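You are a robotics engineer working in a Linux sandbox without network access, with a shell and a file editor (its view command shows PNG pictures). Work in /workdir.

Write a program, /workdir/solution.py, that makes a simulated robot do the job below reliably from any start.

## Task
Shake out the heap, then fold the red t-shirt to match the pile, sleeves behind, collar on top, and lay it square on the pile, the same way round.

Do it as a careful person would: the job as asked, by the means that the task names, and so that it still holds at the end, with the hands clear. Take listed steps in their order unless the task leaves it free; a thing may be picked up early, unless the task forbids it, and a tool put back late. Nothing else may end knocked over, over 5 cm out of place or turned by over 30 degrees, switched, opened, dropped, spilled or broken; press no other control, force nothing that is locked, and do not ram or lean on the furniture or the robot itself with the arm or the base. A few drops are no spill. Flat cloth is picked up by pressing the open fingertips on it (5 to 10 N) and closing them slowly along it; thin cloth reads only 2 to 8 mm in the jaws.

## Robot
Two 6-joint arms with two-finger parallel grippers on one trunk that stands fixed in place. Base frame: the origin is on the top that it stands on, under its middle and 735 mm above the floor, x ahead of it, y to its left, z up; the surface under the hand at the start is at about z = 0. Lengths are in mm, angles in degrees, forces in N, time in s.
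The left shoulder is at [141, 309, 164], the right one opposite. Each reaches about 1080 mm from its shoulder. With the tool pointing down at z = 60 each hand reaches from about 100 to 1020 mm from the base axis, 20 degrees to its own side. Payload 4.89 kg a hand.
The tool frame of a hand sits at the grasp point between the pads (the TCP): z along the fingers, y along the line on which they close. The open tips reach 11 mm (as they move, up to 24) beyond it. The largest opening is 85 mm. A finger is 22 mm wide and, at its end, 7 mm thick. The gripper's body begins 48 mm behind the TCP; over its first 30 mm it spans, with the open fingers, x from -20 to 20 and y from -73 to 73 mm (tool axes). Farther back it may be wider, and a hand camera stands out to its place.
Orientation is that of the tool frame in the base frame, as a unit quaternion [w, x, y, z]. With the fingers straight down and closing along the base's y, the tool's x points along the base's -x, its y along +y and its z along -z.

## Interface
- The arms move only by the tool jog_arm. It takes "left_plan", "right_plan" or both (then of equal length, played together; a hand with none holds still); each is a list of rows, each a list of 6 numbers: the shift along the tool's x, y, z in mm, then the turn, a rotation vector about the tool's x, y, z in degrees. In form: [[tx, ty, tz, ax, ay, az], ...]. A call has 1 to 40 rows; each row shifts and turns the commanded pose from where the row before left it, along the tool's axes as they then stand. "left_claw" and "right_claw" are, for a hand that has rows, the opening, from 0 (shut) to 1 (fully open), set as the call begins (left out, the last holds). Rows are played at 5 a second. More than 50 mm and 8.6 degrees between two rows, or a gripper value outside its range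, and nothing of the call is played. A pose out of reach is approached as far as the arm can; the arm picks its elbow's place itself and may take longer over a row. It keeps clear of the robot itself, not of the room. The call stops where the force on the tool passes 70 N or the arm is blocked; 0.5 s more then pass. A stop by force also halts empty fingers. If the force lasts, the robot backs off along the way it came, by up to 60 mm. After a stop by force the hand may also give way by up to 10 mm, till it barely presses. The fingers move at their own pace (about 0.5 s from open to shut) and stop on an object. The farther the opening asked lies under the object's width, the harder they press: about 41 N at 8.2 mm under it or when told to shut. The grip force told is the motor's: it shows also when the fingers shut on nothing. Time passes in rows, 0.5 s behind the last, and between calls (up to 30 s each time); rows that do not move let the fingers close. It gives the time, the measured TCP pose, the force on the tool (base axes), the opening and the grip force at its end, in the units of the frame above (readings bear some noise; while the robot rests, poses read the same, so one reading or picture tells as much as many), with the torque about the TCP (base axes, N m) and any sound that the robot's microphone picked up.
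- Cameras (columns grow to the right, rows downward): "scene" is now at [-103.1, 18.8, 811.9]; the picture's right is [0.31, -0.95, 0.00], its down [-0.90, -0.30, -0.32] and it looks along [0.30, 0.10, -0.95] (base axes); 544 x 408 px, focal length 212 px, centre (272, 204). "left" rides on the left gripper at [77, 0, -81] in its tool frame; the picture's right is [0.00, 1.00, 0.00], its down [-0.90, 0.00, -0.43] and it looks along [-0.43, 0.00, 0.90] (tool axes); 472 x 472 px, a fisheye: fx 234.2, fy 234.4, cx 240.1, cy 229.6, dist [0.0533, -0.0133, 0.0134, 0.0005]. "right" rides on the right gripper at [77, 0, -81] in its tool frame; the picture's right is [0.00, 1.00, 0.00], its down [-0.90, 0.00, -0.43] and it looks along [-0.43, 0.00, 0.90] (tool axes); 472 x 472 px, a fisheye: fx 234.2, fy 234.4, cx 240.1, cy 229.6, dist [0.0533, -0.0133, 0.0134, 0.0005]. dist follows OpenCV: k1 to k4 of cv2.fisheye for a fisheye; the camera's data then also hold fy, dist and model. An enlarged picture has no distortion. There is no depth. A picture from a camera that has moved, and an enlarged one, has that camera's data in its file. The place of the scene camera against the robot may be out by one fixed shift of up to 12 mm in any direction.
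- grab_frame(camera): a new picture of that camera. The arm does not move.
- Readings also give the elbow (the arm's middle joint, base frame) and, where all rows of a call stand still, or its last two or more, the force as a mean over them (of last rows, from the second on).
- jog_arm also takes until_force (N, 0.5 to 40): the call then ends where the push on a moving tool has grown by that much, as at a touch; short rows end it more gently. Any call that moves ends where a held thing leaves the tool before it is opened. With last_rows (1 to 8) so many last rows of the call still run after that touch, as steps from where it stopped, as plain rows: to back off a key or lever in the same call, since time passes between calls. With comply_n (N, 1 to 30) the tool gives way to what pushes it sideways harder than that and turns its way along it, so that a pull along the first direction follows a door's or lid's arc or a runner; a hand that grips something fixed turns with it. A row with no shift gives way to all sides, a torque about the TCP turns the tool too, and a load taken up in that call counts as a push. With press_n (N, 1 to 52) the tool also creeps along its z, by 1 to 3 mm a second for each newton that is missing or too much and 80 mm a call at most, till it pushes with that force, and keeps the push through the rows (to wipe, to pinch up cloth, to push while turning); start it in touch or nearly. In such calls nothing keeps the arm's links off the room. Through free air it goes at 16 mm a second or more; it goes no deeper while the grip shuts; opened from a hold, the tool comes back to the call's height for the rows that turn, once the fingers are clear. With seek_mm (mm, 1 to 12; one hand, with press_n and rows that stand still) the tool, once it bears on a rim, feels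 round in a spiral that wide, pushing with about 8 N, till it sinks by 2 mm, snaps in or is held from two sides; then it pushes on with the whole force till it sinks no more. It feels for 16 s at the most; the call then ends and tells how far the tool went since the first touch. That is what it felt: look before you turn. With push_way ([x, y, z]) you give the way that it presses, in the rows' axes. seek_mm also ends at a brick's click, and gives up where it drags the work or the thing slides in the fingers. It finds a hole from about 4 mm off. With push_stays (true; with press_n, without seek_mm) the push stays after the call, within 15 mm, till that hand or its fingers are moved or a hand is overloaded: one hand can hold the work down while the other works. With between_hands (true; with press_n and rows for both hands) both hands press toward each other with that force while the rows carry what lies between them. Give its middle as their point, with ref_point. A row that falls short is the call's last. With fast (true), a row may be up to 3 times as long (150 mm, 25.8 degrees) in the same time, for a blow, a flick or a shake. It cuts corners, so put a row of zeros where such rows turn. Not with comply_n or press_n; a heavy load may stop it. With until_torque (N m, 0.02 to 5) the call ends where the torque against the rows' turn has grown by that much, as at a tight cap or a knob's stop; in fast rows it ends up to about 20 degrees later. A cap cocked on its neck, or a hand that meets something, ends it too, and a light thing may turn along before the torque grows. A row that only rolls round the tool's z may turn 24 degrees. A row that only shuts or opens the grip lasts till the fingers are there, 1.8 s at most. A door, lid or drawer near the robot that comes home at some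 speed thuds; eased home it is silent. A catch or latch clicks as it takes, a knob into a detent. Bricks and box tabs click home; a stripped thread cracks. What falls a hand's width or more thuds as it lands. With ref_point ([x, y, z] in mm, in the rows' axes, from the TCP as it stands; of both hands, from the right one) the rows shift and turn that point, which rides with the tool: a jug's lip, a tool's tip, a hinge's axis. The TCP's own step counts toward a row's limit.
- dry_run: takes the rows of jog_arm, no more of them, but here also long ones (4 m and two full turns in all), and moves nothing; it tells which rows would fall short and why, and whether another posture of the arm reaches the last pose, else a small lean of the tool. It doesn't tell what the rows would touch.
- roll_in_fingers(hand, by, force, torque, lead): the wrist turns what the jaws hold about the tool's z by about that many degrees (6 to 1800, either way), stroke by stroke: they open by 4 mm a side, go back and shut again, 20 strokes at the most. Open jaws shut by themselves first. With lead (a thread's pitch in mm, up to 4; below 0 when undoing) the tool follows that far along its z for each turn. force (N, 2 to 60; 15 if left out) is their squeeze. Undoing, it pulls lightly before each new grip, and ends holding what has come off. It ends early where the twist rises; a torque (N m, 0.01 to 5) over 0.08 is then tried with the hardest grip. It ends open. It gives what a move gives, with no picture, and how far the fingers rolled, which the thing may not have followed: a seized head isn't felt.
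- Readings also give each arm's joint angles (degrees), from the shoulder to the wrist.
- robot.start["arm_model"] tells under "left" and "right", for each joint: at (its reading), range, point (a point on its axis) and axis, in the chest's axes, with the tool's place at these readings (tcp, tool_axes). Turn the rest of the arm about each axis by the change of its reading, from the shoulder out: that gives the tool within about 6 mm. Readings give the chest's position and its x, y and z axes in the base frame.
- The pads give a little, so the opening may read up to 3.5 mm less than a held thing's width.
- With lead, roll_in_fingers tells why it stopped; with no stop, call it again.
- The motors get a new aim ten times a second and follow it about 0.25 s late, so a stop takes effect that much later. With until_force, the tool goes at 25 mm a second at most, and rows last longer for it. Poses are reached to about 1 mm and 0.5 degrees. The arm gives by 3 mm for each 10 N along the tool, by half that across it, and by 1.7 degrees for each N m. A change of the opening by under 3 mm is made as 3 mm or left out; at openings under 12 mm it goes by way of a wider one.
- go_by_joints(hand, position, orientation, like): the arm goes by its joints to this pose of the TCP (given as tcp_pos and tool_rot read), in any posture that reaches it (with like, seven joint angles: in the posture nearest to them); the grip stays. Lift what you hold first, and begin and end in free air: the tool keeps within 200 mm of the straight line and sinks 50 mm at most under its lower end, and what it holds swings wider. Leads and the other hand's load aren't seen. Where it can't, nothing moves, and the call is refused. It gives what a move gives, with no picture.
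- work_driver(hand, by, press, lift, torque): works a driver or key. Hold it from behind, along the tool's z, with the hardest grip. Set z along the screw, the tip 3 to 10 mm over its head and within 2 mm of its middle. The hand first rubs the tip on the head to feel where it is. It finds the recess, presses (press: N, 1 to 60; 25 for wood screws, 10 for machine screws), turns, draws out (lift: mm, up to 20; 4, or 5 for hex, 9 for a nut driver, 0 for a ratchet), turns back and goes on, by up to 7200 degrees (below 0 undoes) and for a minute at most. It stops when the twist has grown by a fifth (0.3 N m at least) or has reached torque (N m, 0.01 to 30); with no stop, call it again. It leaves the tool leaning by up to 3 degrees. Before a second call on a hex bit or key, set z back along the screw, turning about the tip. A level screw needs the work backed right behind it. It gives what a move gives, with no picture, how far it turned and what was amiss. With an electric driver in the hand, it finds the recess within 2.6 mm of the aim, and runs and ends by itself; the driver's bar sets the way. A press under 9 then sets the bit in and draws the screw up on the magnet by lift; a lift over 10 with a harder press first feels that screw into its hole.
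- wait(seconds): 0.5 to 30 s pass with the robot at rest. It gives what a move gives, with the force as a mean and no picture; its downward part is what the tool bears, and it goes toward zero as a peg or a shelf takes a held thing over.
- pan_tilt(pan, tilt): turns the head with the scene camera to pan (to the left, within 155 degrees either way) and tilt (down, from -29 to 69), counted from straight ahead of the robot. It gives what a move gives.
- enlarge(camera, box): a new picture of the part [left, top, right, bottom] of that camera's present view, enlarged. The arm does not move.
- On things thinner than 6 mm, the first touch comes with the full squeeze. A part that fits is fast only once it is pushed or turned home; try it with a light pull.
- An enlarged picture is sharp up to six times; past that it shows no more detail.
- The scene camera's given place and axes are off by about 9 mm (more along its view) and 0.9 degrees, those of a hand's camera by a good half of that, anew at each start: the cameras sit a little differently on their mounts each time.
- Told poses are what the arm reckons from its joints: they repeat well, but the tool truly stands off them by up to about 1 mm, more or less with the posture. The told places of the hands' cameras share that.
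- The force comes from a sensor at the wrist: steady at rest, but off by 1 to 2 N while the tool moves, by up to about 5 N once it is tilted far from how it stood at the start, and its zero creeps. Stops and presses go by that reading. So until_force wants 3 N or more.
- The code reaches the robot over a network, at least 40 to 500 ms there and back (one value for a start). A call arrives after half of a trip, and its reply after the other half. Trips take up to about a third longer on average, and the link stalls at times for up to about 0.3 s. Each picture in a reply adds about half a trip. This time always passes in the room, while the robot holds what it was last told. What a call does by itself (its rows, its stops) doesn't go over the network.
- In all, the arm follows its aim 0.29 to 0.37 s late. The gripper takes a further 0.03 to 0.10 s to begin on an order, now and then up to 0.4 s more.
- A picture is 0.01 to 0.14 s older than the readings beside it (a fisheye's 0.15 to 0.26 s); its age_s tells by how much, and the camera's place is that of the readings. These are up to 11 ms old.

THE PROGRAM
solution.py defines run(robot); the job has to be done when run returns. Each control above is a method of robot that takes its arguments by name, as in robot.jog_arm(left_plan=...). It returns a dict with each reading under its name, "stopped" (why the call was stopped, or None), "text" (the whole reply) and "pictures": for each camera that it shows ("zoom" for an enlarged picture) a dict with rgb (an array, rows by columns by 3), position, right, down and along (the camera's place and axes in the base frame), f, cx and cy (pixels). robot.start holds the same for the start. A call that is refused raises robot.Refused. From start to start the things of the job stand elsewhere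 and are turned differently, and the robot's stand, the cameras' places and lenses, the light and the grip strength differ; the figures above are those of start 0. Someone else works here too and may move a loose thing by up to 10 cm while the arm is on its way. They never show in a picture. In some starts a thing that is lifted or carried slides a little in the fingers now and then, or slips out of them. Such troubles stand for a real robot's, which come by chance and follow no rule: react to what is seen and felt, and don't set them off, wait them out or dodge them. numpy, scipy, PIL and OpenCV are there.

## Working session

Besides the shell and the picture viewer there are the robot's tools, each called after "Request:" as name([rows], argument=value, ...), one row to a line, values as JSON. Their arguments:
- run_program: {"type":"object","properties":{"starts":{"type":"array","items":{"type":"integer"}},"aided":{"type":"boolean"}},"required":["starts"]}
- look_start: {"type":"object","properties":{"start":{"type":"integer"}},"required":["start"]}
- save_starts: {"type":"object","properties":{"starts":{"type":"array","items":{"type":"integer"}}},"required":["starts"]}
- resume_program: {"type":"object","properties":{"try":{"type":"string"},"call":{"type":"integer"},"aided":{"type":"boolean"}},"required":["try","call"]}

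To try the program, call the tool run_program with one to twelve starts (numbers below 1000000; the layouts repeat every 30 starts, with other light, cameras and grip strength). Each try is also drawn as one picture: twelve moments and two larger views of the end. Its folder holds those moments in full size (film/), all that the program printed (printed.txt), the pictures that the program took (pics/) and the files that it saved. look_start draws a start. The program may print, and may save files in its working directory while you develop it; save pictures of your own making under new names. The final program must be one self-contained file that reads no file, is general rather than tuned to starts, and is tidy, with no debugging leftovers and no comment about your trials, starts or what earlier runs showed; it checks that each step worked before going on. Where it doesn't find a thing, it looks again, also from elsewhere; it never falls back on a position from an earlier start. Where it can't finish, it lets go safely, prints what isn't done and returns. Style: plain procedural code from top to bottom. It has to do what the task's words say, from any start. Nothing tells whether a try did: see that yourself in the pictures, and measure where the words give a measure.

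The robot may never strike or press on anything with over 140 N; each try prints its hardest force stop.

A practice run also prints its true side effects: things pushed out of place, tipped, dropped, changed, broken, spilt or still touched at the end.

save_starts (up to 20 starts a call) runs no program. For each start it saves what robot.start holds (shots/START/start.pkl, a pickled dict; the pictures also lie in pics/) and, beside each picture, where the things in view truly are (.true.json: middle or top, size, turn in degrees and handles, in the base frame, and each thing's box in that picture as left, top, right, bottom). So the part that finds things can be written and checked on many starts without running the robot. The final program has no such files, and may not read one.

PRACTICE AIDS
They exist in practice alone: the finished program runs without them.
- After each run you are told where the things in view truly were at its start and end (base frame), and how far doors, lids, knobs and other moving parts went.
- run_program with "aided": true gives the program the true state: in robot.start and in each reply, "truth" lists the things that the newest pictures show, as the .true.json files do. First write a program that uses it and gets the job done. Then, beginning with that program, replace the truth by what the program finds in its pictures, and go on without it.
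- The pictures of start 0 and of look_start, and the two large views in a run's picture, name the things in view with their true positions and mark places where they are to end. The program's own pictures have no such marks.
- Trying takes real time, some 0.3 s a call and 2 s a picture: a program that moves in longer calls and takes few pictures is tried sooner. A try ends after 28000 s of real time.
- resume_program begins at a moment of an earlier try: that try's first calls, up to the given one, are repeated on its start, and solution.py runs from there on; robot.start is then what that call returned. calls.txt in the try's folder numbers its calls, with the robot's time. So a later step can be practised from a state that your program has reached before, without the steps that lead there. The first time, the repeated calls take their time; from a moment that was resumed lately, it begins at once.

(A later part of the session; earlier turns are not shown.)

```bash
cd /workdir && ls && cat build.sh && wc -l src/* && cat src/a_arms.py
```

```text
build.sh
dev
pics
runs
shots
solution.py
src
start0
#!/bin/bash
cd /workdir; cat src/a_arms.py src/b_see.py src/c_shape.py src/d_open.py src/e_fold.py "$@" > solution.py; python3 -c "import solution" && wc -l solution.py
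  274 src/a_arms.py
  226 src/b_see.py
  106 src/c_shape.py
  212 src/d_open.py
  128 src/e_fold.py
   51 src/z_dbg.py
    8 src/z_truthhem.py
 1005 total
"""Shakes out the red t-shirt, folds it like the shirts on the pile and lays it on top of them."""
from contextlib import suppress
from itertools import combinations, islice, permutations, product

import cv2
import numpy as np
from scipy import ndimage
from scipy.optimize import least_squares
from scipy.spatial.transform import Rotation

HANDS = ("left", "right")
SIDE = {"left": 1, "right": -1}
ARM_BASE = {"left": np.array([60.0, 420.0]), "right": np.array([60.0, -420.0])}
TIP = 23.0                      # from the TCP to the ends of the nearly shut fingers
WRIST = 242.0                   # from the TCP back to the wrist
UP = np.array([0.0, 0.0, 1.0])

BOARD_TOP, PILE_TOP = 10.0, 52.0
BOARD_SIZE = (280.0, 250.0)
PILE_LENGTH, PILE_WIDTH = 229.0, 189.0
SHIRT_LENGTH = 428.0

now = {}                        # the robot's latest readings
room = {}                       # what has been seen of the table, the pile and the camera's own error


class Trouble(Exception):
    """A step did not work out."""


# ---------------------------------------------------------------- small geometry

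def unit(v):
    return np.asarray(v, float) / (np.linalg.norm(v) + 1e-9)


def distance(a, b):
    return np.linalg.norm(np.subtract(a, b))


def heading(v):
    return np.degrees(np.arctan2(v[1], v[0]))


def along(angle):
    return np.array([np.cos(np.radians(angle)), np.sin(np.radians(angle))])


def wrap(angle):
    return (angle + 180) % 360 - 180


def at(xy, z):
    return np.array([xy[0], xy[1], z], float)


def to_table(frame, points):
    """Points given along and across a frame (x, y, heading), in the base frame."""
    return frame[:2] + np.asarray(points, float) @ np.array([along(frame[2]), along(frame[2] + 90)])


def to_frame(frame, points):
    return (np.asarray(points, float) - frame[:2]) @ np.array([along(frame[2]), along(frame[2] + 90)]).T


# ---------------------------------------------------------------- arms
# A pose is the place of a hand's fingertips and the rotation of its tool.

def note(reply):
    now.update(reply)
    return reply


def pose(hand):
    w, x, y, z = now[hand + "_tool_rot"]
    rot = Rotation.from_quat([x, y, z, w])
    return now[hand + "_tcp_pos"] + TIP * rot.apply(UP), rot


def shifted(hand_pose, by):
    return hand_pose[0] + by, hand_pose[1]


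def down(yaw, pitch=0.0):
    """Fingers down, closing across `yaw`, their tips swung toward `yaw` by `pitch`."""
    return Rotation.from_euler("ZY", [yaw, 180 - pitch], degrees=True)


def yaw_of(rot):
    return heading(rot.apply([0, 1, 0])) - 90


def leaning(rot, toward, angle):
    """The rotation with the wrist leant over the fingertips toward a level direction."""
    return Rotation.from_rotvec(np.cross(UP, at(unit(toward), 0)) * np.radians(angle)) * rot


def bearing(hand, p):
    """The heading of the arm whose wrist is over p."""
    reach = p[:2] - ARM_BASE[hand]
    return heading(reach) + SIDE[hand] * np.degrees(np.arcsin(134 / max(np.linalg.norm(reach), 134)))


def posture(hand, p, rot):
    """The wrist's distance from the base axis and from the shoulder, the elbow's x and the last joint's angle."""
    fingers = rot.apply(UP)
    ahead = at(along(bearing(hand, p - (WRIST + TIP) * fingers)), 0)
    wrist = p - (WRIST + TIP) * fingers - at(ARM_BASE[hand], 164)
    radius = np.hypot(*wrist[:2])
    link = unit(np.cross(fingers, np.cross(UP, ahead)))
    out, up = (wrist - 100 * link) @ ahead, (wrist - 100 * link)[2]
    span = np.hypot(out, up)
    rise = np.arctan2(up, out) + np.arccos(np.clip((425 ** 2 + span ** 2 - 392 ** 2) / (850 * span), -1, 1))
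    roll = heading(rot.inv().apply(-link))
    return radius, span, ARM_BASE[hand][0] + 425 * np.cos(rise) * ahead[0], roll


def comfortable(hand, p, rot):
    """Whether the arm takes this pose well within its limits and with its elbow over the table."""
    radius, span, elbow_x, roll = posture(hand, p, rot)
    return radius > 175 and 170 < span < 785 and abs(roll) < 162 and elbow_x > (-70 if hand == "left" else -220)


def within_reach(hand, p, rot):
    """The pose, leant to or from the arm's base as little as reach allows."""
    for lean in sorted(range(-70, 71, 5), key=abs):
        leant = leaning(rot, p[:2] - ARM_BASE[hand], lean)
        if comfortable(hand, p, leant):
            return p, leant
    raise Trouble(f"the {hand} hand cannot reach {np.round(p)}")


def hover(hand, p, yaw):
    return within_reach(hand, np.asarray(p, float), down(yaw))


def leg(hand, a, b):
    """The way from pose a to pose b as a function of 0..1, and its turn in degrees; the wrist avoids its stop."""
    first, last = a[1].apply(UP), b[1].apply(UP)
    swing = unit(np.cross(first, last)) * np.arccos(np.clip(first @ last, -1, 1))
    short = ((Rotation.from_rotvec(swing) * a[1]).inv() * b[1]).as_rotvec()[2]

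    def way(spin, t):
        return a[0] + (b[0] - a[0]) * t, Rotation.from_rotvec(swing * t) * a[1] * Rotation.from_rotvec(UP * spin * t)

    middle = (posture(hand, *a)[3] + posture(hand, *b)[3]) / 2
    spin = min(short, short - np.copysign(2 * np.pi, short), key=lambda s: abs(posture(hand, *way(s, 0.5))[3] - middle))
    return lambda t: way(spin, t), np.degrees(np.hypot(np.linalg.norm(swing), spin))


def route(stations, step=45, turn=8.2, ease=1):
    """Row-sized poses through the stations (each a pose by hand), the hands in step with each other.

    A running mean over `ease` rows rounds the path; over one swing of the hanging shirt (5 rows) it keeps it still.
    """
    paths = {h: [pose(h)] for h in stations[0]}
    for station in stations:
        legs = {h: leg(h, paths[h][-1], station[h]) for h in paths}
        count = max(max(distance(station[h][0], paths[h][-1][0]) / step, legs[h][1] / turn) for h in paths)
        count = max(1, int(np.ceil(count)))
        for h in paths:
            paths[h] += [legs[h][0](k / count) for k in range(1, count + 1)]
    for h, path in paths.items():
        path = path[:1] * (ease - 1) + path[1:] + path[-1:] * (ease - 1)
        windows = [path[i:i + ease] for i in range(len(path) - ease + 1)]
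        paths[h] = [(np.mean([p for p, _ in w], 0), Rotation.concatenate([r for _, r in w]).mean()) for w in windows]
    return paths


def as_rows(hand, path):
    tools = [(p - TIP * rot.apply(UP), rot) for p, rot in [pose(hand)] + path]
    return [np.r_[r0.inv().apply(p1 - p0), (r0.inv() * r1).as_rotvec(degrees=True)].tolist()
            for (p0, r0), (p1, r1) in zip(tools, tools[1:])]


def play(robot, paths, opening=None, fast=False):
    """Plays the poses row by row; `opening` (mm) is set as they begin."""
    rows = {h: as_rows(h, path) for h, path in paths.items()}
    for first in range(0, max(map(len, rows.values())), 40):
        call = {h + "_plan": r[first:first + 40] for h, r in rows.items()}
        if opening is not None:
            call.update({h + "_claw": opening / 85 for h in rows})
        reply = note(robot.jog_arm(fast=fast, **call))
        if reply["stopped"]:
            raise Trouble(reply["stopped"])


def move(robot, stations, opening=None, step=45, ease=1):
    play(robot, route(stations, step, ease=ease), opening)


def in_reach(robot, stations):
    """Asks the robot whether it can pass through these stations without meeting itself."""
    paths = route(stations, step=200, turn=45)
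    try:
        return "fall short" not in robot.dry_run(**{h + "_plan": as_rows(h, p) for h, p in paths.items()})["text"]
    except robot.Refused:
        return False


def nudge(robot, hands, shifts, **options):
    """Plays shifts from where the hands stand, one a row."""
    play(robot, {h: [shifted(pose(h), by) for by in shifts] for h in hands}, **options)


def holds(hand):
    return 1.2 < now[hand + "_gripper_width"] < 22


def check_hold(hands):
    if not all(map(holds, hands)):
        raise Trouble("the cloth is not in the fingers")


def pinch_poses(hand, p, closing, other):
    """The poses that set both fingertips down round p, each with a cost.

    The best close along `closing`, stand upright and keep the camera away from `other`, where the other hand works.
    """
    options = []
    for turn in range(0, 360, 15):
        yaw = heading(closing) + turn
        cost = 0.8 * abs(turn % 180 - 90) + 0.02 * abs(wrap(yaw - heading(p[:2] - ARM_BASE[hand])))
        cost += 60 * max(0, -along(yaw) @ unit((other - p)[:2])) * (distance(other, p) < 250)
        options += [(cost + abs(pitch), yaw, pitch) for pitch in range(-40, 41, 5)]
    for cost, yaw, pitch in sorted(options):
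        grip = p + UP * 11 * abs(np.sin(np.radians(pitch))), down(yaw, pitch)
        if comfortable(hand, *grip) and comfortable(hand, *shifted(grip, 90 * UP)):
            yield cost, grip, grip[0] - (WRIST + TIP) * grip[1].apply(UP)


def approach(grips):
    return [{h: hover(h, g[0] + 190 * UP, yaw_of(g[1])) for h, g in grips.items()},
            {h: shifted(g, 90 * UP) for h, g in grips.items()},
            {h: shifted(g, 25 * UP) for h, g in grips.items()}]


def plan_grips(robot, choices, closing):
    """Pinch poses for the first of the choices (each a point by hand) that the arms can take."""
    for points in choices:
        poses = [islice(pinch_poses(h, p, closing, other), 60) for (h, p), other in zip(points.items(), reversed(points.values()))]
        options = sorted(product(*poses), key=lambda option: sum(cost for cost, _, _ in option))
        wrist_gap = 125
        for option in options:
            gap = distance(option[0][2], option[-1][2])
            if len(option) == 2 and gap < wrist_gap:
                continue
            grips = {h: grip for h, (_, grip, _) in zip(points, option)}
            with suppress(Trouble):
                if in_reach(robot, approach(grips) + [grips]):
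                    return grips
            wrist_gap = gap + 40
    raise Trouble("the cloth is out of reach there")


def pinch(robot, grips, opening):
    """Presses the open fingertips on the cloth and shuts them along it."""
    move(robot, approach(grips), opening)
    if any(distance(pose(h)[0], g[0] + 25 * UP) > 12 for h, g in grips.items()):
        raise Trouble("the hands did not get to the cloth")
    move(robot, [grips], step=13)
    nudge(robot, grips, [0 * UP], opening=0)
    check_hold(grips)


def let_go(robot, hands, onward=(0, 0), opening=34):
    """Opens the fingers and draws them up, and a little onward so that the cloth falls that way."""
    steps = ((0, 0), (8, 5), (20, 17), (28, 50), (28, 90))
    nudge(robot, hands, [at(on * unit(onward), up) for on, up in steps], opening=opening)


def shake(robot, hands, stroke, times):
    nudge(robot, hands, [k * np.array(stroke) for k in [1, 0] * times + [0]], fast=True)
    check_hold(hands)
```

```bash
cd /workdir && cat src/b_see.py src/c_shape.py
```

```text
# ---------------------------------------------------------------- seeing
# A plan is a picture of the table from straight above, one pixel a millimetre.

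ORIGIN = np.array([-80, -740])
GRID = np.moveaxis(np.mgrid[-80:700, -740:560], 0, -1).astype(np.float32)
WORK = np.array([400.0, -190.0])        # the middle of the free part of the table
LOOKOUTS = (WORK, np.array([150.0, 100.0]), np.array([400.0, 240.0]), np.array([400.0, -480.0]))


def project(camera, points):
    axes = np.array([camera["right"], camera["down"], camera["along"]], np.float32)
    seen = (points - np.float32(camera["position"])) @ axes.T
    flat = seen[..., :2] / np.maximum(seen[..., 2:], 1e-3)
    if camera.get("model") == "fisheye":
        radius = np.linalg.norm(flat, axis=-1, keepdims=True) + 1e-9
        angle = np.arctan(radius)
        flat *= angle * np.polyval([*camera["dist"][::-1], 1], angle ** 2) / radius
    return np.float32(flat * [camera["f"], camera.get("fy", camera["f"])] + [camera["cx"], camera["cy"]])


def plan_of(pictures, z):
    """Blends the pictures, their exposures matched, into a plan of the level z."""
    points = np.dstack([GRID, np.full(GRID.shape[:2], z, np.float32)])
    total, weights = np.zeros(points.shape, np.float32), np.full((*points.shape[:2], 1), 1e-6, np.float32)
    for camera in pictures:
        pixels = project(camera, points) - 0.5
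        margin = np.minimum(pixels, np.float32(camera["rgb"].shape[1::-1]) - 1 - pixels)
        weight = np.clip(np.minimum(margin[..., :1], margin[..., 1:]), 0, 30)
        colours = np.float32(cv2.remap(np.ascontiguousarray(camera["rgb"]), pixels, None, cv2.INTER_LINEAR))
        shared = (np.minimum(weight, weights) > 3)[..., 0]
        if shared.any():
            colours *= np.median((total[shared] / weights[shared] + 1) / (colours[shared] + 1), axis=0)
        total += weight * colours
        weights += weight
    return total / weights


def blurred(image, sigma):
    return cv2.GaussianBlur(np.float32(image), (0, 0), sigma)


def sample(image, points):
    return ndimage.map_coordinates(image, np.moveaxis(points - ORIGIN, -1, 0), order=1, mode="nearest")


def region(x_from, x_to, y_from, y_to):
    return (GRID[..., 0] > x_from) & (GRID[..., 0] < x_to) & (GRID[..., 1] > y_from) & (GRID[..., 1] < y_to)


def largest(mask, clean=3):
    """The largest patch of the mask, with specks dropped and holes filled."""
    kernel = cv2.getStructuringElement(cv2.MORPH_ELLIPSE, (clean, clean))
    mask = cv2.morphologyEx(cv2.morphologyEx(np.uint8(mask), cv2.MORPH_OPEN, kernel), cv2.MORPH_CLOSE, kernel)
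    patch = np.zeros_like(mask)
    contours = cv2.findContours(mask, cv2.RETR_EXTERNAL, cv2.CHAIN_APPROX_NONE)[0]
    if contours:
        cv2.fillPoly(patch, [max(contours, key=cv2.contourArea)], 1)
    return patch > 0


def shirt_masks(plan):
    """The shirt, and the yellow print on its front."""
    r, g, b = cv2.split(blurred(plan, 1.0))
    red = (r > 1.4 * g + 3) & (np.abs(g - b) < 0.3 * (r - b))
    yellow = (g - b > 0.66 * (r - b)) & (r - b > 0.42 * r + 10)
    both = cv2.morphologyEx(np.uint8(red | yellow), cv2.MORPH_CLOSE, np.ones((5, 5), np.uint8)) > 0
    shirt = largest(both & region(-80, room["edge"] + 60, -725, 480))
    return shirt, yellow & shirt


def warmth(plan):
    """How much warmer each colour is than that of the table."""
    r, _, b = cv2.split(blurred(plan, 1.5))
    value = np.log((r + 2) / (b + 2))
    return value - np.median(value[region(60, 580, -500, 440) & (b > 20) & (value < 0.3)])


def rectangle(points, near):
    """The frame (x, y, heading) and size of the tightest rectangle, its heading within 45 degrees of `near`."""
    middle, _, angle = cv2.minAreaRect(np.float32(points))
    frame = np.array([*middle, near + (angle - near + 45) % 90 - 45])
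    return frame, np.ptp(to_frame(frame, points), axis=0)


def picture_of(reply):
    """The right hand's picture in a reply, its place corrected by what is known of the camera's error."""
    picture, = note(reply)["pictures"].values()
    return dict(picture, position=picture["position"] - pose("right")[1].apply(room.get("camera error", np.zeros(3))))


def picture_from_above(robot, xy, yaw=0):
    """Brings the right hand's camera over a point, with the left hand out of its way."""
    aside = (540, 260, 350) if xy[1] < -60 else (500, 580, 330)
    move(robot, [{"left": hover("left", aside, -10), "right": hover("right", at(xy + 77 * along(yaw), 375), yaw)}], 40)
    return picture_of(robot.grab_frame(camera="right"))


def close_ups(robot, camera, points, tiles):
    """Enlarged pictures, tiles by tiles of them, that together show the points."""
    pixels = project(camera, points)
    size = min(np.ptp(pixels, axis=0).max() + 24, 440)
    corner, half = (pixels.min(0) + pixels.max(0) - size) / 2, size / tiles / 2 + 8
    middles = [np.clip(corner + np.add(tile, 0.5) * size / tiles, half, 471 - half) for tile in np.ndindex(tiles, tiles)]
    return [picture_of(robot.enlarge(camera="right", box=[int(v) for v in (*(m - half), *(m + half))])) for m in middles]


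def find_table_edge(robot):
    """The x at which the table's colour ends."""
    strip = np.abs(warmth(plan_of([picture_from_above(robot, WORK)], 0)))[:, 240:740] < 0.15
    beyond = (strip.mean(1) < 0.3) & (GRID[:, 0, 0] > 500)
    if not beyond.any():
        raise Trouble("the table's far edge is not in sight")
    room["edge"] = float(GRID[beyond.argmax(), 0, 0])


def board_in(picture):
    """The wooden board under the pile, as a mask with its middle filled; None unless all of it is seen."""
    plan = plan_of([picture], BOARD_TOP)
    r, g, b = cv2.split(blurred(plan, 1.5))
    brown, warm = np.abs(g - b - 0.52 * (r - b)) < 0.17 * (r - b), warmth(plan)
    for limit in (0.44, 0.52, 0.36, 0.6):
        wood = largest(brown & (warm > limit) & region(100, room["edge"] + 15, -150, 500), 5)
        if wood.any():
            board = cv2.fillConvexPoly(np.zeros(wood.shape, np.uint8), cv2.convexHull(cv2.findNonZero(np.uint8(wood))), 1) > 0
            size = rectangle(GRID[board], 0)[1]
            if np.all(np.abs(size - BOARD_SIZE) < 22) and board.sum() > 0.93 * size.prod():
                return board
    return None


def find_board(robot, first):
    for over in (first, LOOKOUTS[2], LOOKOUTS[2] - (50, 130), LOOKOUTS[2] + (40, 70)):
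        picture = picture_from_above(robot, over)
        board = board_in(picture)
        if board is not None:
            return picture, board
    raise Trouble("the pile is not to be found")


def board_edges(picture, board):
    """The board's middle and length, from where its colour falls off most steeply."""
    r, _, b = cv2.split(blurred(plan_of([picture], BOARD_TOP), 1.0))
    frame, size = rectangle(GRID[board], 0)
    ends = []
    for k in range(4):
        out = size[k % 2] / 2 + np.arange(-9, 9, 0.25)
        band = np.stack(np.meshgrid(out, np.arange(-105, 105, 3), indexing="ij"), -1)
        fall = -np.gradient(sample((r - b) / (r + b + 1), to_table(frame + (0, 0, 90 * k), band)).mean(1))
        ends.append(np.average(out, weights=np.clip(fall - fall.max() / 2, 1e-9, None)))
    return to_table(frame, np.subtract(ends[:2], ends[2:]) / 2), ends[0] + ends[2]


def find_camera_error(robot):
    """Looks at the board twice from one place, the hand turned half round in between.

    The camera's error to the side turns with the hand; its error in height shows in the board's length.
    """
    middle = GRID[find_board(robot, LOOKOUTS[2] - (0, 150))[1]].mean(0)
    room["pile"] = at(middle, 0)
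    for aside in (150, 100, 60):
        sights = []
        for yaw in (0, 180):
            picture = picture_from_above(robot, middle - (0, aside), yaw)
            board = board_in(picture)
            if board is not None:
                sights.append((*board_edges(picture, board), pose("right")[1].as_matrix()))
        if len(sights) == 2:
            middles, lengths, turns = map(np.array, zip(*sights))
            too_high = (lengths.mean() / BOARD_SIZE[0] - 1) * (picture["position"][2] - BOARD_TOP)
            error = np.linalg.solve([*(turns[0] - turns[1])[:2], turns.mean(0)[2]], at(middles[0] - middles[1], too_high))
            if np.linalg.norm(error) < 30:
                room["camera error"] = error
                return


def pile_in(picture, board):
    """The frame and size of the pile's top shirt, which is paler than the wood round it."""
    warm = warmth(plan_of([picture], PILE_TOP - 8))
    levels = np.uint8(np.clip(warm[board], 0, 1) * 255)
    limit = cv2.threshold(levels[levels > 20], 0, 255, cv2.THRESH_OTSU)[0] / 255
    top = largest((warm < limit) & (warm > limit - 0.5) & ndimage.binary_erosion(board, iterations=14), 9)
    return rectangle(GRID[top], 0) if top.any() else (np.zeros(3), np.zeros(2))


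def find_pile(robot):
    """Measures where the pile stands, from straight above it."""
    over = room["pile"][:2]
    for other in ((0, 0), (20, -20), (-20, 20), (0, -30)):
        picture, board = find_board(robot, over)
        frame, size = pile_in(picture, board)
        over = GRID[board].mean(0) + other
        if distance(over, picture["position"][:2]) < 90 and np.all(np.abs(size - (PILE_LENGTH, PILE_WIDTH)) < 18):
            room.update(pile=frame, board=board)
            return
    raise Trouble("the pile's top shirt is not to be made out")


def support(xy):
    """The height of what the cloth lies on at a point, taken generously."""
    if np.all(np.abs(to_frame(room["pile"], xy)) < (PILE_LENGTH / 2 + 25, PILE_WIDTH / 2 + 25)):
        return PILE_TOP + 3
    return BOARD_TOP if np.linalg.norm(GRID[room["board"]] - xy, axis=1).min() < 22 else 0.0


def view_of(pictures, z):
    plan = plan_of(pictures, z)
    mask, emblem = shirt_masks(plan)
    if not mask.any():
        raise Trouble("the shirt has gone from the picture")
    contour = cv2.findContours(np.uint8(mask), cv2.RETR_EXTERNAL, cv2.CHAIN_APPROX_NONE)[0][0]
    return {"plan": plan, "mask": mask, "outline": contour[:, 0, ::-1] + np.float32(ORIGIN), "front": emblem.sum() > 500}


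def look(robot, first=WORK, z=4, tiles=2):
    """A sharp plan of the shirt, wherever it lies, with its mask and outline."""
    for over in (first, *LOOKOUTS):
        picture = picture_from_above(robot, over)
        points = GRID[shirt_masks(plan_of([picture], z))[0]]
        if len(points) > 18000 and distance(points.mean(0), over) > 190:
            picture = picture_from_above(robot, np.clip(points.mean(0), (120, -480), (450, 300)))
            points = GRID[shirt_masks(plan_of([picture], z))[0]]
        if len(points) > 18000:
            return view_of(close_ups(robot, picture, np.insert(points[::20], 2, z, axis=1), tiles), z)
    raise Trouble("the shirt is not to be found")


# ---------------------------------------------------------------- the shirt's shape
# The shirt's frame stands in the middle of its hem and heads toward its collar.

HALF_BODY = ([(0, 0), (0, 153), (215, 153)], [(380, 137), (418, 60), (428, 50), (416, 35), (411, 0)])


def spaced(corners, gap=12):
    corners = np.array(corners, float)
    lengths = np.r_[0, np.cumsum(np.linalg.norm(np.diff(corners, axis=0), axis=1))]
    marks = np.arange(gap / 2, lengths[-1], gap)
    return np.c_[np.interp(marks, lengths, corners[:, 0]), np.interp(marks, lengths, corners[:, 1])]


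BODY = np.vstack([spaced(part) * (1, side) for part in HALF_BODY for side in (1, -1)])


def inward_at(view, points, scale):
    soft = blurred(view["mask"], scale)
    slopes = np.stack([sample(slope, points) for slope in np.gradient(soft)], -1)
    return slopes / (np.linalg.norm(slopes, axis=-1, keepdims=True) + 1e-9), sample(soft, points)


def tips_of(view):
    """The outline's corners, each with the way into the cloth and its bluntness (0.25 for a right angle)."""
    outline = view["outline"]
    inward, close = inward_at(view, outline, 13)
    wide = inward_at(view, outline, 30)[1]
    found = np.flatnonzero((close == ndimage.minimum_filter1d(close, 41, mode="wrap")) & (close < 0.45))
    return [{"index": i, "at": outline[i], "inward": inward[i], "blunt": (close[i] + wide[i]) / 2} for i in found]


def edge_at(view, frame, side, u, band=8):
    """How far the cloth reaches to one side of the frame, about u along it."""
    outline = to_frame(frame, view["outline"])
    return np.max(side * outline[np.abs(outline[:, 0] - u) < band, 1], initial=0)


def stitches(view):
    """How strongly a dark thread shows beside each point of the outline, from 4 mm inside it on."""
    rays = view["outline"][:, None] + inward_at(view, view["outline"], 7)[0][:, None] * np.arange(2, 25)[:, None]
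    shade = sample(blurred(np.log(view["plan"][..., 0] + 5), 0.5), rays)
    shade = ndimage.uniform_filter1d(shade, 9, axis=0, mode="wrap")
    return np.minimum(shade[:, :-4], shade[:, 4:]) - shade[:, 2:-2]


def stretches(view, shortest, longest):
    """The outline's fairly straight stretches from corner to corner: the corners, the points' indices and places."""
    outline = view["outline"]
    for a, b in permutations(tips_of(view), 2):
        arc = (a["index"] + np.arange((b["index"] - a["index"]) % len(outline))) % len(outline)
        places = to_frame(np.r_[a["at"], heading(b["at"] - a["at"])], outline[arc])
        if shortest < distance(a["at"], b["at"]) < longest and np.abs(places[:, 1]).max() < 45 and len(arc) < 1.2 * longest:
            yield a, b, arc, places


def find_hem(view, near=()):
    """The hem's two corners if they lie open: a single line of stitches joins them, where a seam has two.

    Corners at the two points `near`, where the hem was laid, count as well.
    """
    dips = stitches(view)
    apart = np.abs(np.arange(dips.shape[1]) - dips.argmax(1)[:, None])
    single = np.max(dips * (apart > 2) * (apart < 7), axis=1) < 0.3 * dips.max(1)
    single &= (dips.max(1) > 0.015) & (dips.argmax(1) > 1)
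    single = ndimage.uniform_filter1d(np.float32(single), 25, mode="wrap") > 0.5
    hems = []
    for a, b, arc, places in stretches(view, 215, 335):
        runs, count = ndimage.label(single[arc])
        length = max((np.ptp(places[runs == k + 1, 0]) for k in range(count)), default=0)
        laid = len(near) == 2 and all(min(distance(tip["at"], p) for p in near) < 50 for tip in (a, b))
        if (length > 122 or laid) and view["mask"].sum() > 72000:
            hems.append((length + 100 * laid - 400 * (a["blunt"] + b["blunt"]), a, b))
    return max(hems, key=lambda hem: hem[0])[1:] if hems else None


def find_collar(view, near):
    """The middle between the collar's two tips, if its whole band shows at the outline about there."""
    band = stitches(view)[:, 5:15].max(1) > 0.012
    for a, b, arc, places in stretches(view, 82, 125):
        middle = (a["at"] + b["at"]) / 2
        if distance(middle, near) < 28 and band[arc].mean() > 0.75 and 6 < np.abs(places[:, 1]).max() < 32:
            return middle
    return None


def lying_flat(view, leeway):
    """The shirt's frame if it lies smooth on its front with its collar out and away from the robot."""
    gap = ndimage.distance_transform_edt(view["mask"]) - ndimage.distance_transform_edt(~view["mask"])

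    def misses(fit):
        return np.r_[sample(gap, to_table(fit, BODY * fit[3:])), 400 * (fit[3:] - 1)]

    guess = np.r_[GRID[view["mask"]].mean(0) - (215, 0), 0, 1, 1]
    fit = least_squares(misses, guess, loss="soft_l1", f_scale=3, x_scale=[1, 1, 0.3, 0.005, 0.005]).x
    miss = np.abs(misses(fit)[:-2])
    if view["front"] or abs(fit[2]) > 12 or np.mean(miss < 10) < 0.88 or miss.max() > 30 or fit[3:].min() < 0.945 - 0.02 * leeway:
        return None
    shade = np.log(view["plan"][..., 0] + 5)
    chest = to_table(fit, np.moveaxis(np.mgrid[200:380:2, -90:90:2], 0, -1))
    crease = np.percentile(np.abs(sample(blurred(shade, 6) - blurred(shade, 2), chest)), 98)
    collar = find_collar(view, to_table(fit, (SHIRT_LENGTH * fit[3], 0)))
    if crease > 0.035 * (1 + leeway) or (collar is None and leeway < 1):
        return None
    return fit[:3] if collar is None else np.r_[fit[:2], heading(collar - fit[:2])]
```

```bash
cd /workdir && cat src/d_open.py
```

```text
# ---------------------------------------------------------------- shaking out
# A line is where the two hands hold the cloth: x, y, z, the heading from the right to the left one, and their distance.

def line_now():
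    left, right = pose("left")[0], pose("right")[0]
    return np.array([*(left + right) / 2, 90 + wrap(heading(left - right) - 90), distance(left, right)])


def twists_of(grips):
    """Each hand's yaw against the line between the two."""
    return {h: bearing(h, p) + wrap(yaw_of(rot) - bearing(h, p)) - line_now()[3] for h, (p, rot) in grips.items()}


def on_line(line, twists):
    """The hands' poses at the line's ends; they turn with it as far as their wrists allow."""
    ends = {h: line[:3] + at(SIDE[h] * line[4] / 2 * along(line[3]), 0) for h in HANDS}
    return {h: hover(h, p, np.clip(line[3] + twists[h], bearing(h, p) - 150, bearing(h, p) + 150)) for h, p in ends.items()}


def through(lines, twists):
    """Stations along the lines, close enough that the hands keep their distance as they go round."""
    stations, last = [], line_now()
    for line in np.array(lines, float):
        count = int(abs(line[3] - last[3]) // 35) + 1
        stations += [on_line(last + (line - last) * k / count, twists) for k in range(1, count + 1)]
        last = line
    return stations


def carry(robot, lines, twists, ease=5):
    move(robot, through(lines, twists), opening=0, ease=ease)
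    check_hold(HANDS)


def lifted(by):
    return line_now() + (0, 0, by, 0, 0)


def stretch(robot, step):
    """Draws the hands apart till the cloth between them is just taut."""
    way = at(along(line_now()[3]), 0)
    slack = np.subtract(now["right_force"], now["left_force"]) @ way
    for _ in range(20):
        pull = np.subtract(now["right_force"], now["left_force"]) @ way - slack
        if pull > 1.3 or line_now()[4] > 520:
            break
        play(robot, {h: [shifted(pose(h), SIDE[h] * way * (step if pull < 0.7 else 6))] for h in HANDS})
        check_hold(HANDS)
    return line_now()[4]


def clear_of_pile(half_width, from_x=0):
    """The y at which something of this half width lies beside the pile's board, or beside its part beyond an x."""
    board = GRID[room["board"]]
    return min(-140, board[board[:, 0] > from_x, 1].min(initial=500) - 25 - half_width)


def grip_point(tip, inset=16):
    xy = tip["at"] + inset * tip["inward"]
    return at(xy, support(xy) - 1)


def either_way(a, b):
    """Both ways to share two points between the hands, the one with the left hand further left first."""
    return [dict(zip(HANDS, pair)) for pair in sorted([(a, b), (b, a)], key=lambda pair: -pair[0][1])]


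def hang_by_one(robot, tips):
    """Lifts the shirt by the first of the tips in reach, shakes it and draws it out on the table."""
    for tip in tips:
        try:
            grips = plan_grips(robot, [{"right": grip_point(tip)}], tip["inward"])
            break
        except Trouble:
            continue
    else:
        raise Trouble("no part of the shirt is in reach")
    pinch(robot, grips, 36)
    start, yaw = pose("right")[0], yaw_of(pose("right")[1])
    y = -60
    rising = [shifted(pose("right"), 90 * UP), hover("right", at(start[:2] * 0.8 + WORK * 0.2, 380), yaw),
              hover("right", (410, y - 70, 670), 20)]
    move(robot, [{"right": p} for p in rising], opening=0, ease=3)
    shake(robot, ["right"], (-60, 0, -120), 4)
    lowering = [hover("right", p, 0) for p in ((410, y, 530), (410, y - 490, 55), (410, y - 540, 15))]
    move(robot, [{"right": p} for p in lowering], ease=5)
    let_go(robot, ["right"], (0, -1))
    return [np.array([410, y - 540])]


def hang_by_two(robot, pairs):
    """Lifts the shirt by the first pair of tips in reach, shakes it slack, pulls it taut and lays it out."""
    for a, b in pairs:
        try:
            across = along(heading(a["at"] - b["at"]) + 90)
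            grips = plan_grips(robot, either_way(grip_point(a), grip_point(b))[:1], across)
            break
        except Trouble:
            continue
    else:
        raise Trouble("no two corners of the shirt are in reach")
    pinch(robot, grips, 36)
    twists, span = twists_of(grips), line_now()[4]
    y = clear_of_pile(230)
    carry(robot, [lifted(100), (410, y + 30, 530, 90, min(span - 10, 220))], twists, ease=3)
    shake(robot, HANDS, (-50, 0, -110), 3)
    carry(robot, [(400, y, 470, 90, span - 15)], twists, ease=3)
    span = stretch(robot, 14)
    shake(robot, HANDS, (-25, 0, -70), 2)
    y, end = clear_of_pile(max(span / 2 + 35, 215)), room["edge"] - 60
    drop = 400 if span < 380 else 330
    carry(robot, [(end - drop + 20, y, drop + 10, 90, span)], twists)
    carry(robot, [(end - 50, y, 52, 90, span), (end, y, 8, 90, span)], twists)
    let_go(robot, HANDS, (1, 0))
    return [np.array([end, y + side * span / 2]) for side in (1, -1)]


def hang_by_hem(robot, view, corners):
    """Lifts the shirt by its hem, shakes it and draws it over the table's edge till it lies on its front.

    Where that would need crossed arms it is laid down sideways, from where the hands can take it the other way round.
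    """
    toward_collar = along(heading(corners[0]["at"] - corners[1]["at"]) + 90)
    toward_collar *= np.sign((GRID[view["mask"]].mean(0) - corners[0]["at"]) @ toward_collar)
    line = heading(toward_collar) + (-90 if view["front"] else 90)
    left, right = sorted((grip_point(corner, 21) for corner in corners), key=lambda p: -p[:2] @ along(line))
    choices = [{"left": left, "right": right}, {"left": right, "right": left}]
    grips = plan_grips(robot, choices if abs(wrap(line - 85)) < 115 else choices[1:], toward_collar)
    pinch(robot, grips, 34)
    twists, y = twists_of(grips), min(clear_of_pile(165), clear_of_pile(205, from_x=400))
    carry(robot, [lifted(100), (440, y - 20, 490, 90, line_now()[4] - 12)], twists)
    span = stretch(robot, 7)
    shake(robot, HANDS, (0, 0, -70), 2)
    if distance(grips["left"][0], left) < distance(grips["left"][0], right):
        beyond, end = room["edge"] + 45, room["edge"] - SHIRT_LENGTH + 16
        carry(robot, [(beyond, y, 470, 90, span), (beyond, y, LOW, 90, span)], twists)
        carry(robot, [(end + 110, y, 45, 90, span), (end + 40, y, 25, 90, span), (end, y, 6, 90, span)], twists)
        let_go(robot, HANDS, (-1, 0))
        return [pose(h)[0][:2] for h in HANDS]
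    for line in (165, 15, 150, 30):
        way = along(line + 90) * np.sign(along(line + 90)[1])
        end = np.array([390, -90])
        lines = [(*(end - back * way), z, line, span) for back, z in ((350, 410), (50, 52), (0, 8))]
        try:
            stations = through(lines, twists)
        except Trouble:
            continue
        if in_reach(robot, stations):
            carry(robot, lines[:1], twists)
            carry(robot, lines[1:], twists)
            let_go(robot, HANDS, way)
            return [pose(h)[0][:2] for h in HANDS]
    raise Trouble("the hands cannot turn the shirt round")


def open_up(robot, view, held):
    """One more go at opening the shirt by what sticks out of it; `held` is where the hands let go of it last."""
    tips = tips_of(view)
    if len(tips) < 2:
        raise Trouble("the shirt shows no corners")
    a, b = max(combinations(tips, 2), key=lambda ab: distance(ab[0]["at"], ab[1]["at"]) - 200 * (ab[0]["blunt"] + ab[1]["blunt"]))
    across = along(heading(a["at"] - b["at"]) + 90)
    for tip in tips:
        tip["depth"] = abs((tip["at"] - a["at"]) @ across)
    apexes = sorted((t for t in tips if t["depth"] > 120), key=lambda t: 250 * t["blunt"] - t["depth"])
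    if apexes and distance(a["at"], b["at"]) > 330:
        pairs = [(apex, end) for apex in apexes for end in sorted((a, b), key=lambda e: distance(e["at"], apex["at"]))
                 if distance(end["at"], apex["at"]) > 200]
        return hang_by_two(robot, pairs + [(a, b)])
    if distance(a["at"], b["at"]) > 400 and len(held) < 2:
        return hang_by_two(robot, [(a, b)])
    if len(held) == 1:
        return hang_by_one(robot, sorted(tips, key=lambda t: 200 * t["blunt"] - distance(t["at"], held[0])))
    return hang_by_one(robot, sorted(tips, key=lambda t: t["blunt"]))


def shake_out(robot, first):
    """Works the shirt open till it lies flat on its front; gives the view of it and its frame."""
    held, done = [], []
    for _ in range(9):
        view = look(robot, WORK if done else first)
        frame = lying_flat(view, leeway=max(0, done.count("hem") - 3) / 4)
        if frame is not None:
            return view, frame
        try:
            hem = find_hem(view, held if done[-1:] == ["hem"] else ())
            if done[-5:] == ["hem"] * 5 or done[-2:] == ["mishap"] * 2 or (not hem and done[-3:] == ["corners"] * 3):
                tips = sorted(tips_of(view), key=lambda t: t["blunt"])
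                held, step = hang_by_one(robot, tips[done.count("mishap") % 3:] + tips), "afresh"
            elif hem:
                held, step = hang_by_hem(robot, view, hem), "hem"
            else:
                held, step = open_up(robot, view, held), "corners"
        except Trouble as trouble:
            print("trying again:", trouble)
            put_down(robot)
            held, step = [], "mishap"
        done.append(step)
    raise Trouble("the shirt would not come to lie flat")


def put_down(robot):
    """Sets whatever is still in the fingers down on the free part of the table and draws the hands up."""
    holding = [h for h in HANDS if holds(h)]
    if holding and min(pose(h)[0][2] for h in holding) > 70:
        spots = {h: WORK + (0, SIDE[h] * 90 * (len(holding) - 1)) for h in holding}
        spots.update({h: WORK + (60, SIDE[h] * 330) for h in HANDS if h not in holding})
        high = {h: hover(h, at(spots[h], max(pose(h)[0][2], 250)), 0) for h in HANDS}
        move(robot, [high, {h: hover(h, at(spots[h] + (60, 0), 40), 0) if h in holding else high[h] for h in HANDS}], ease=3)
    let_go(robot, HANDS, opening=50)
```

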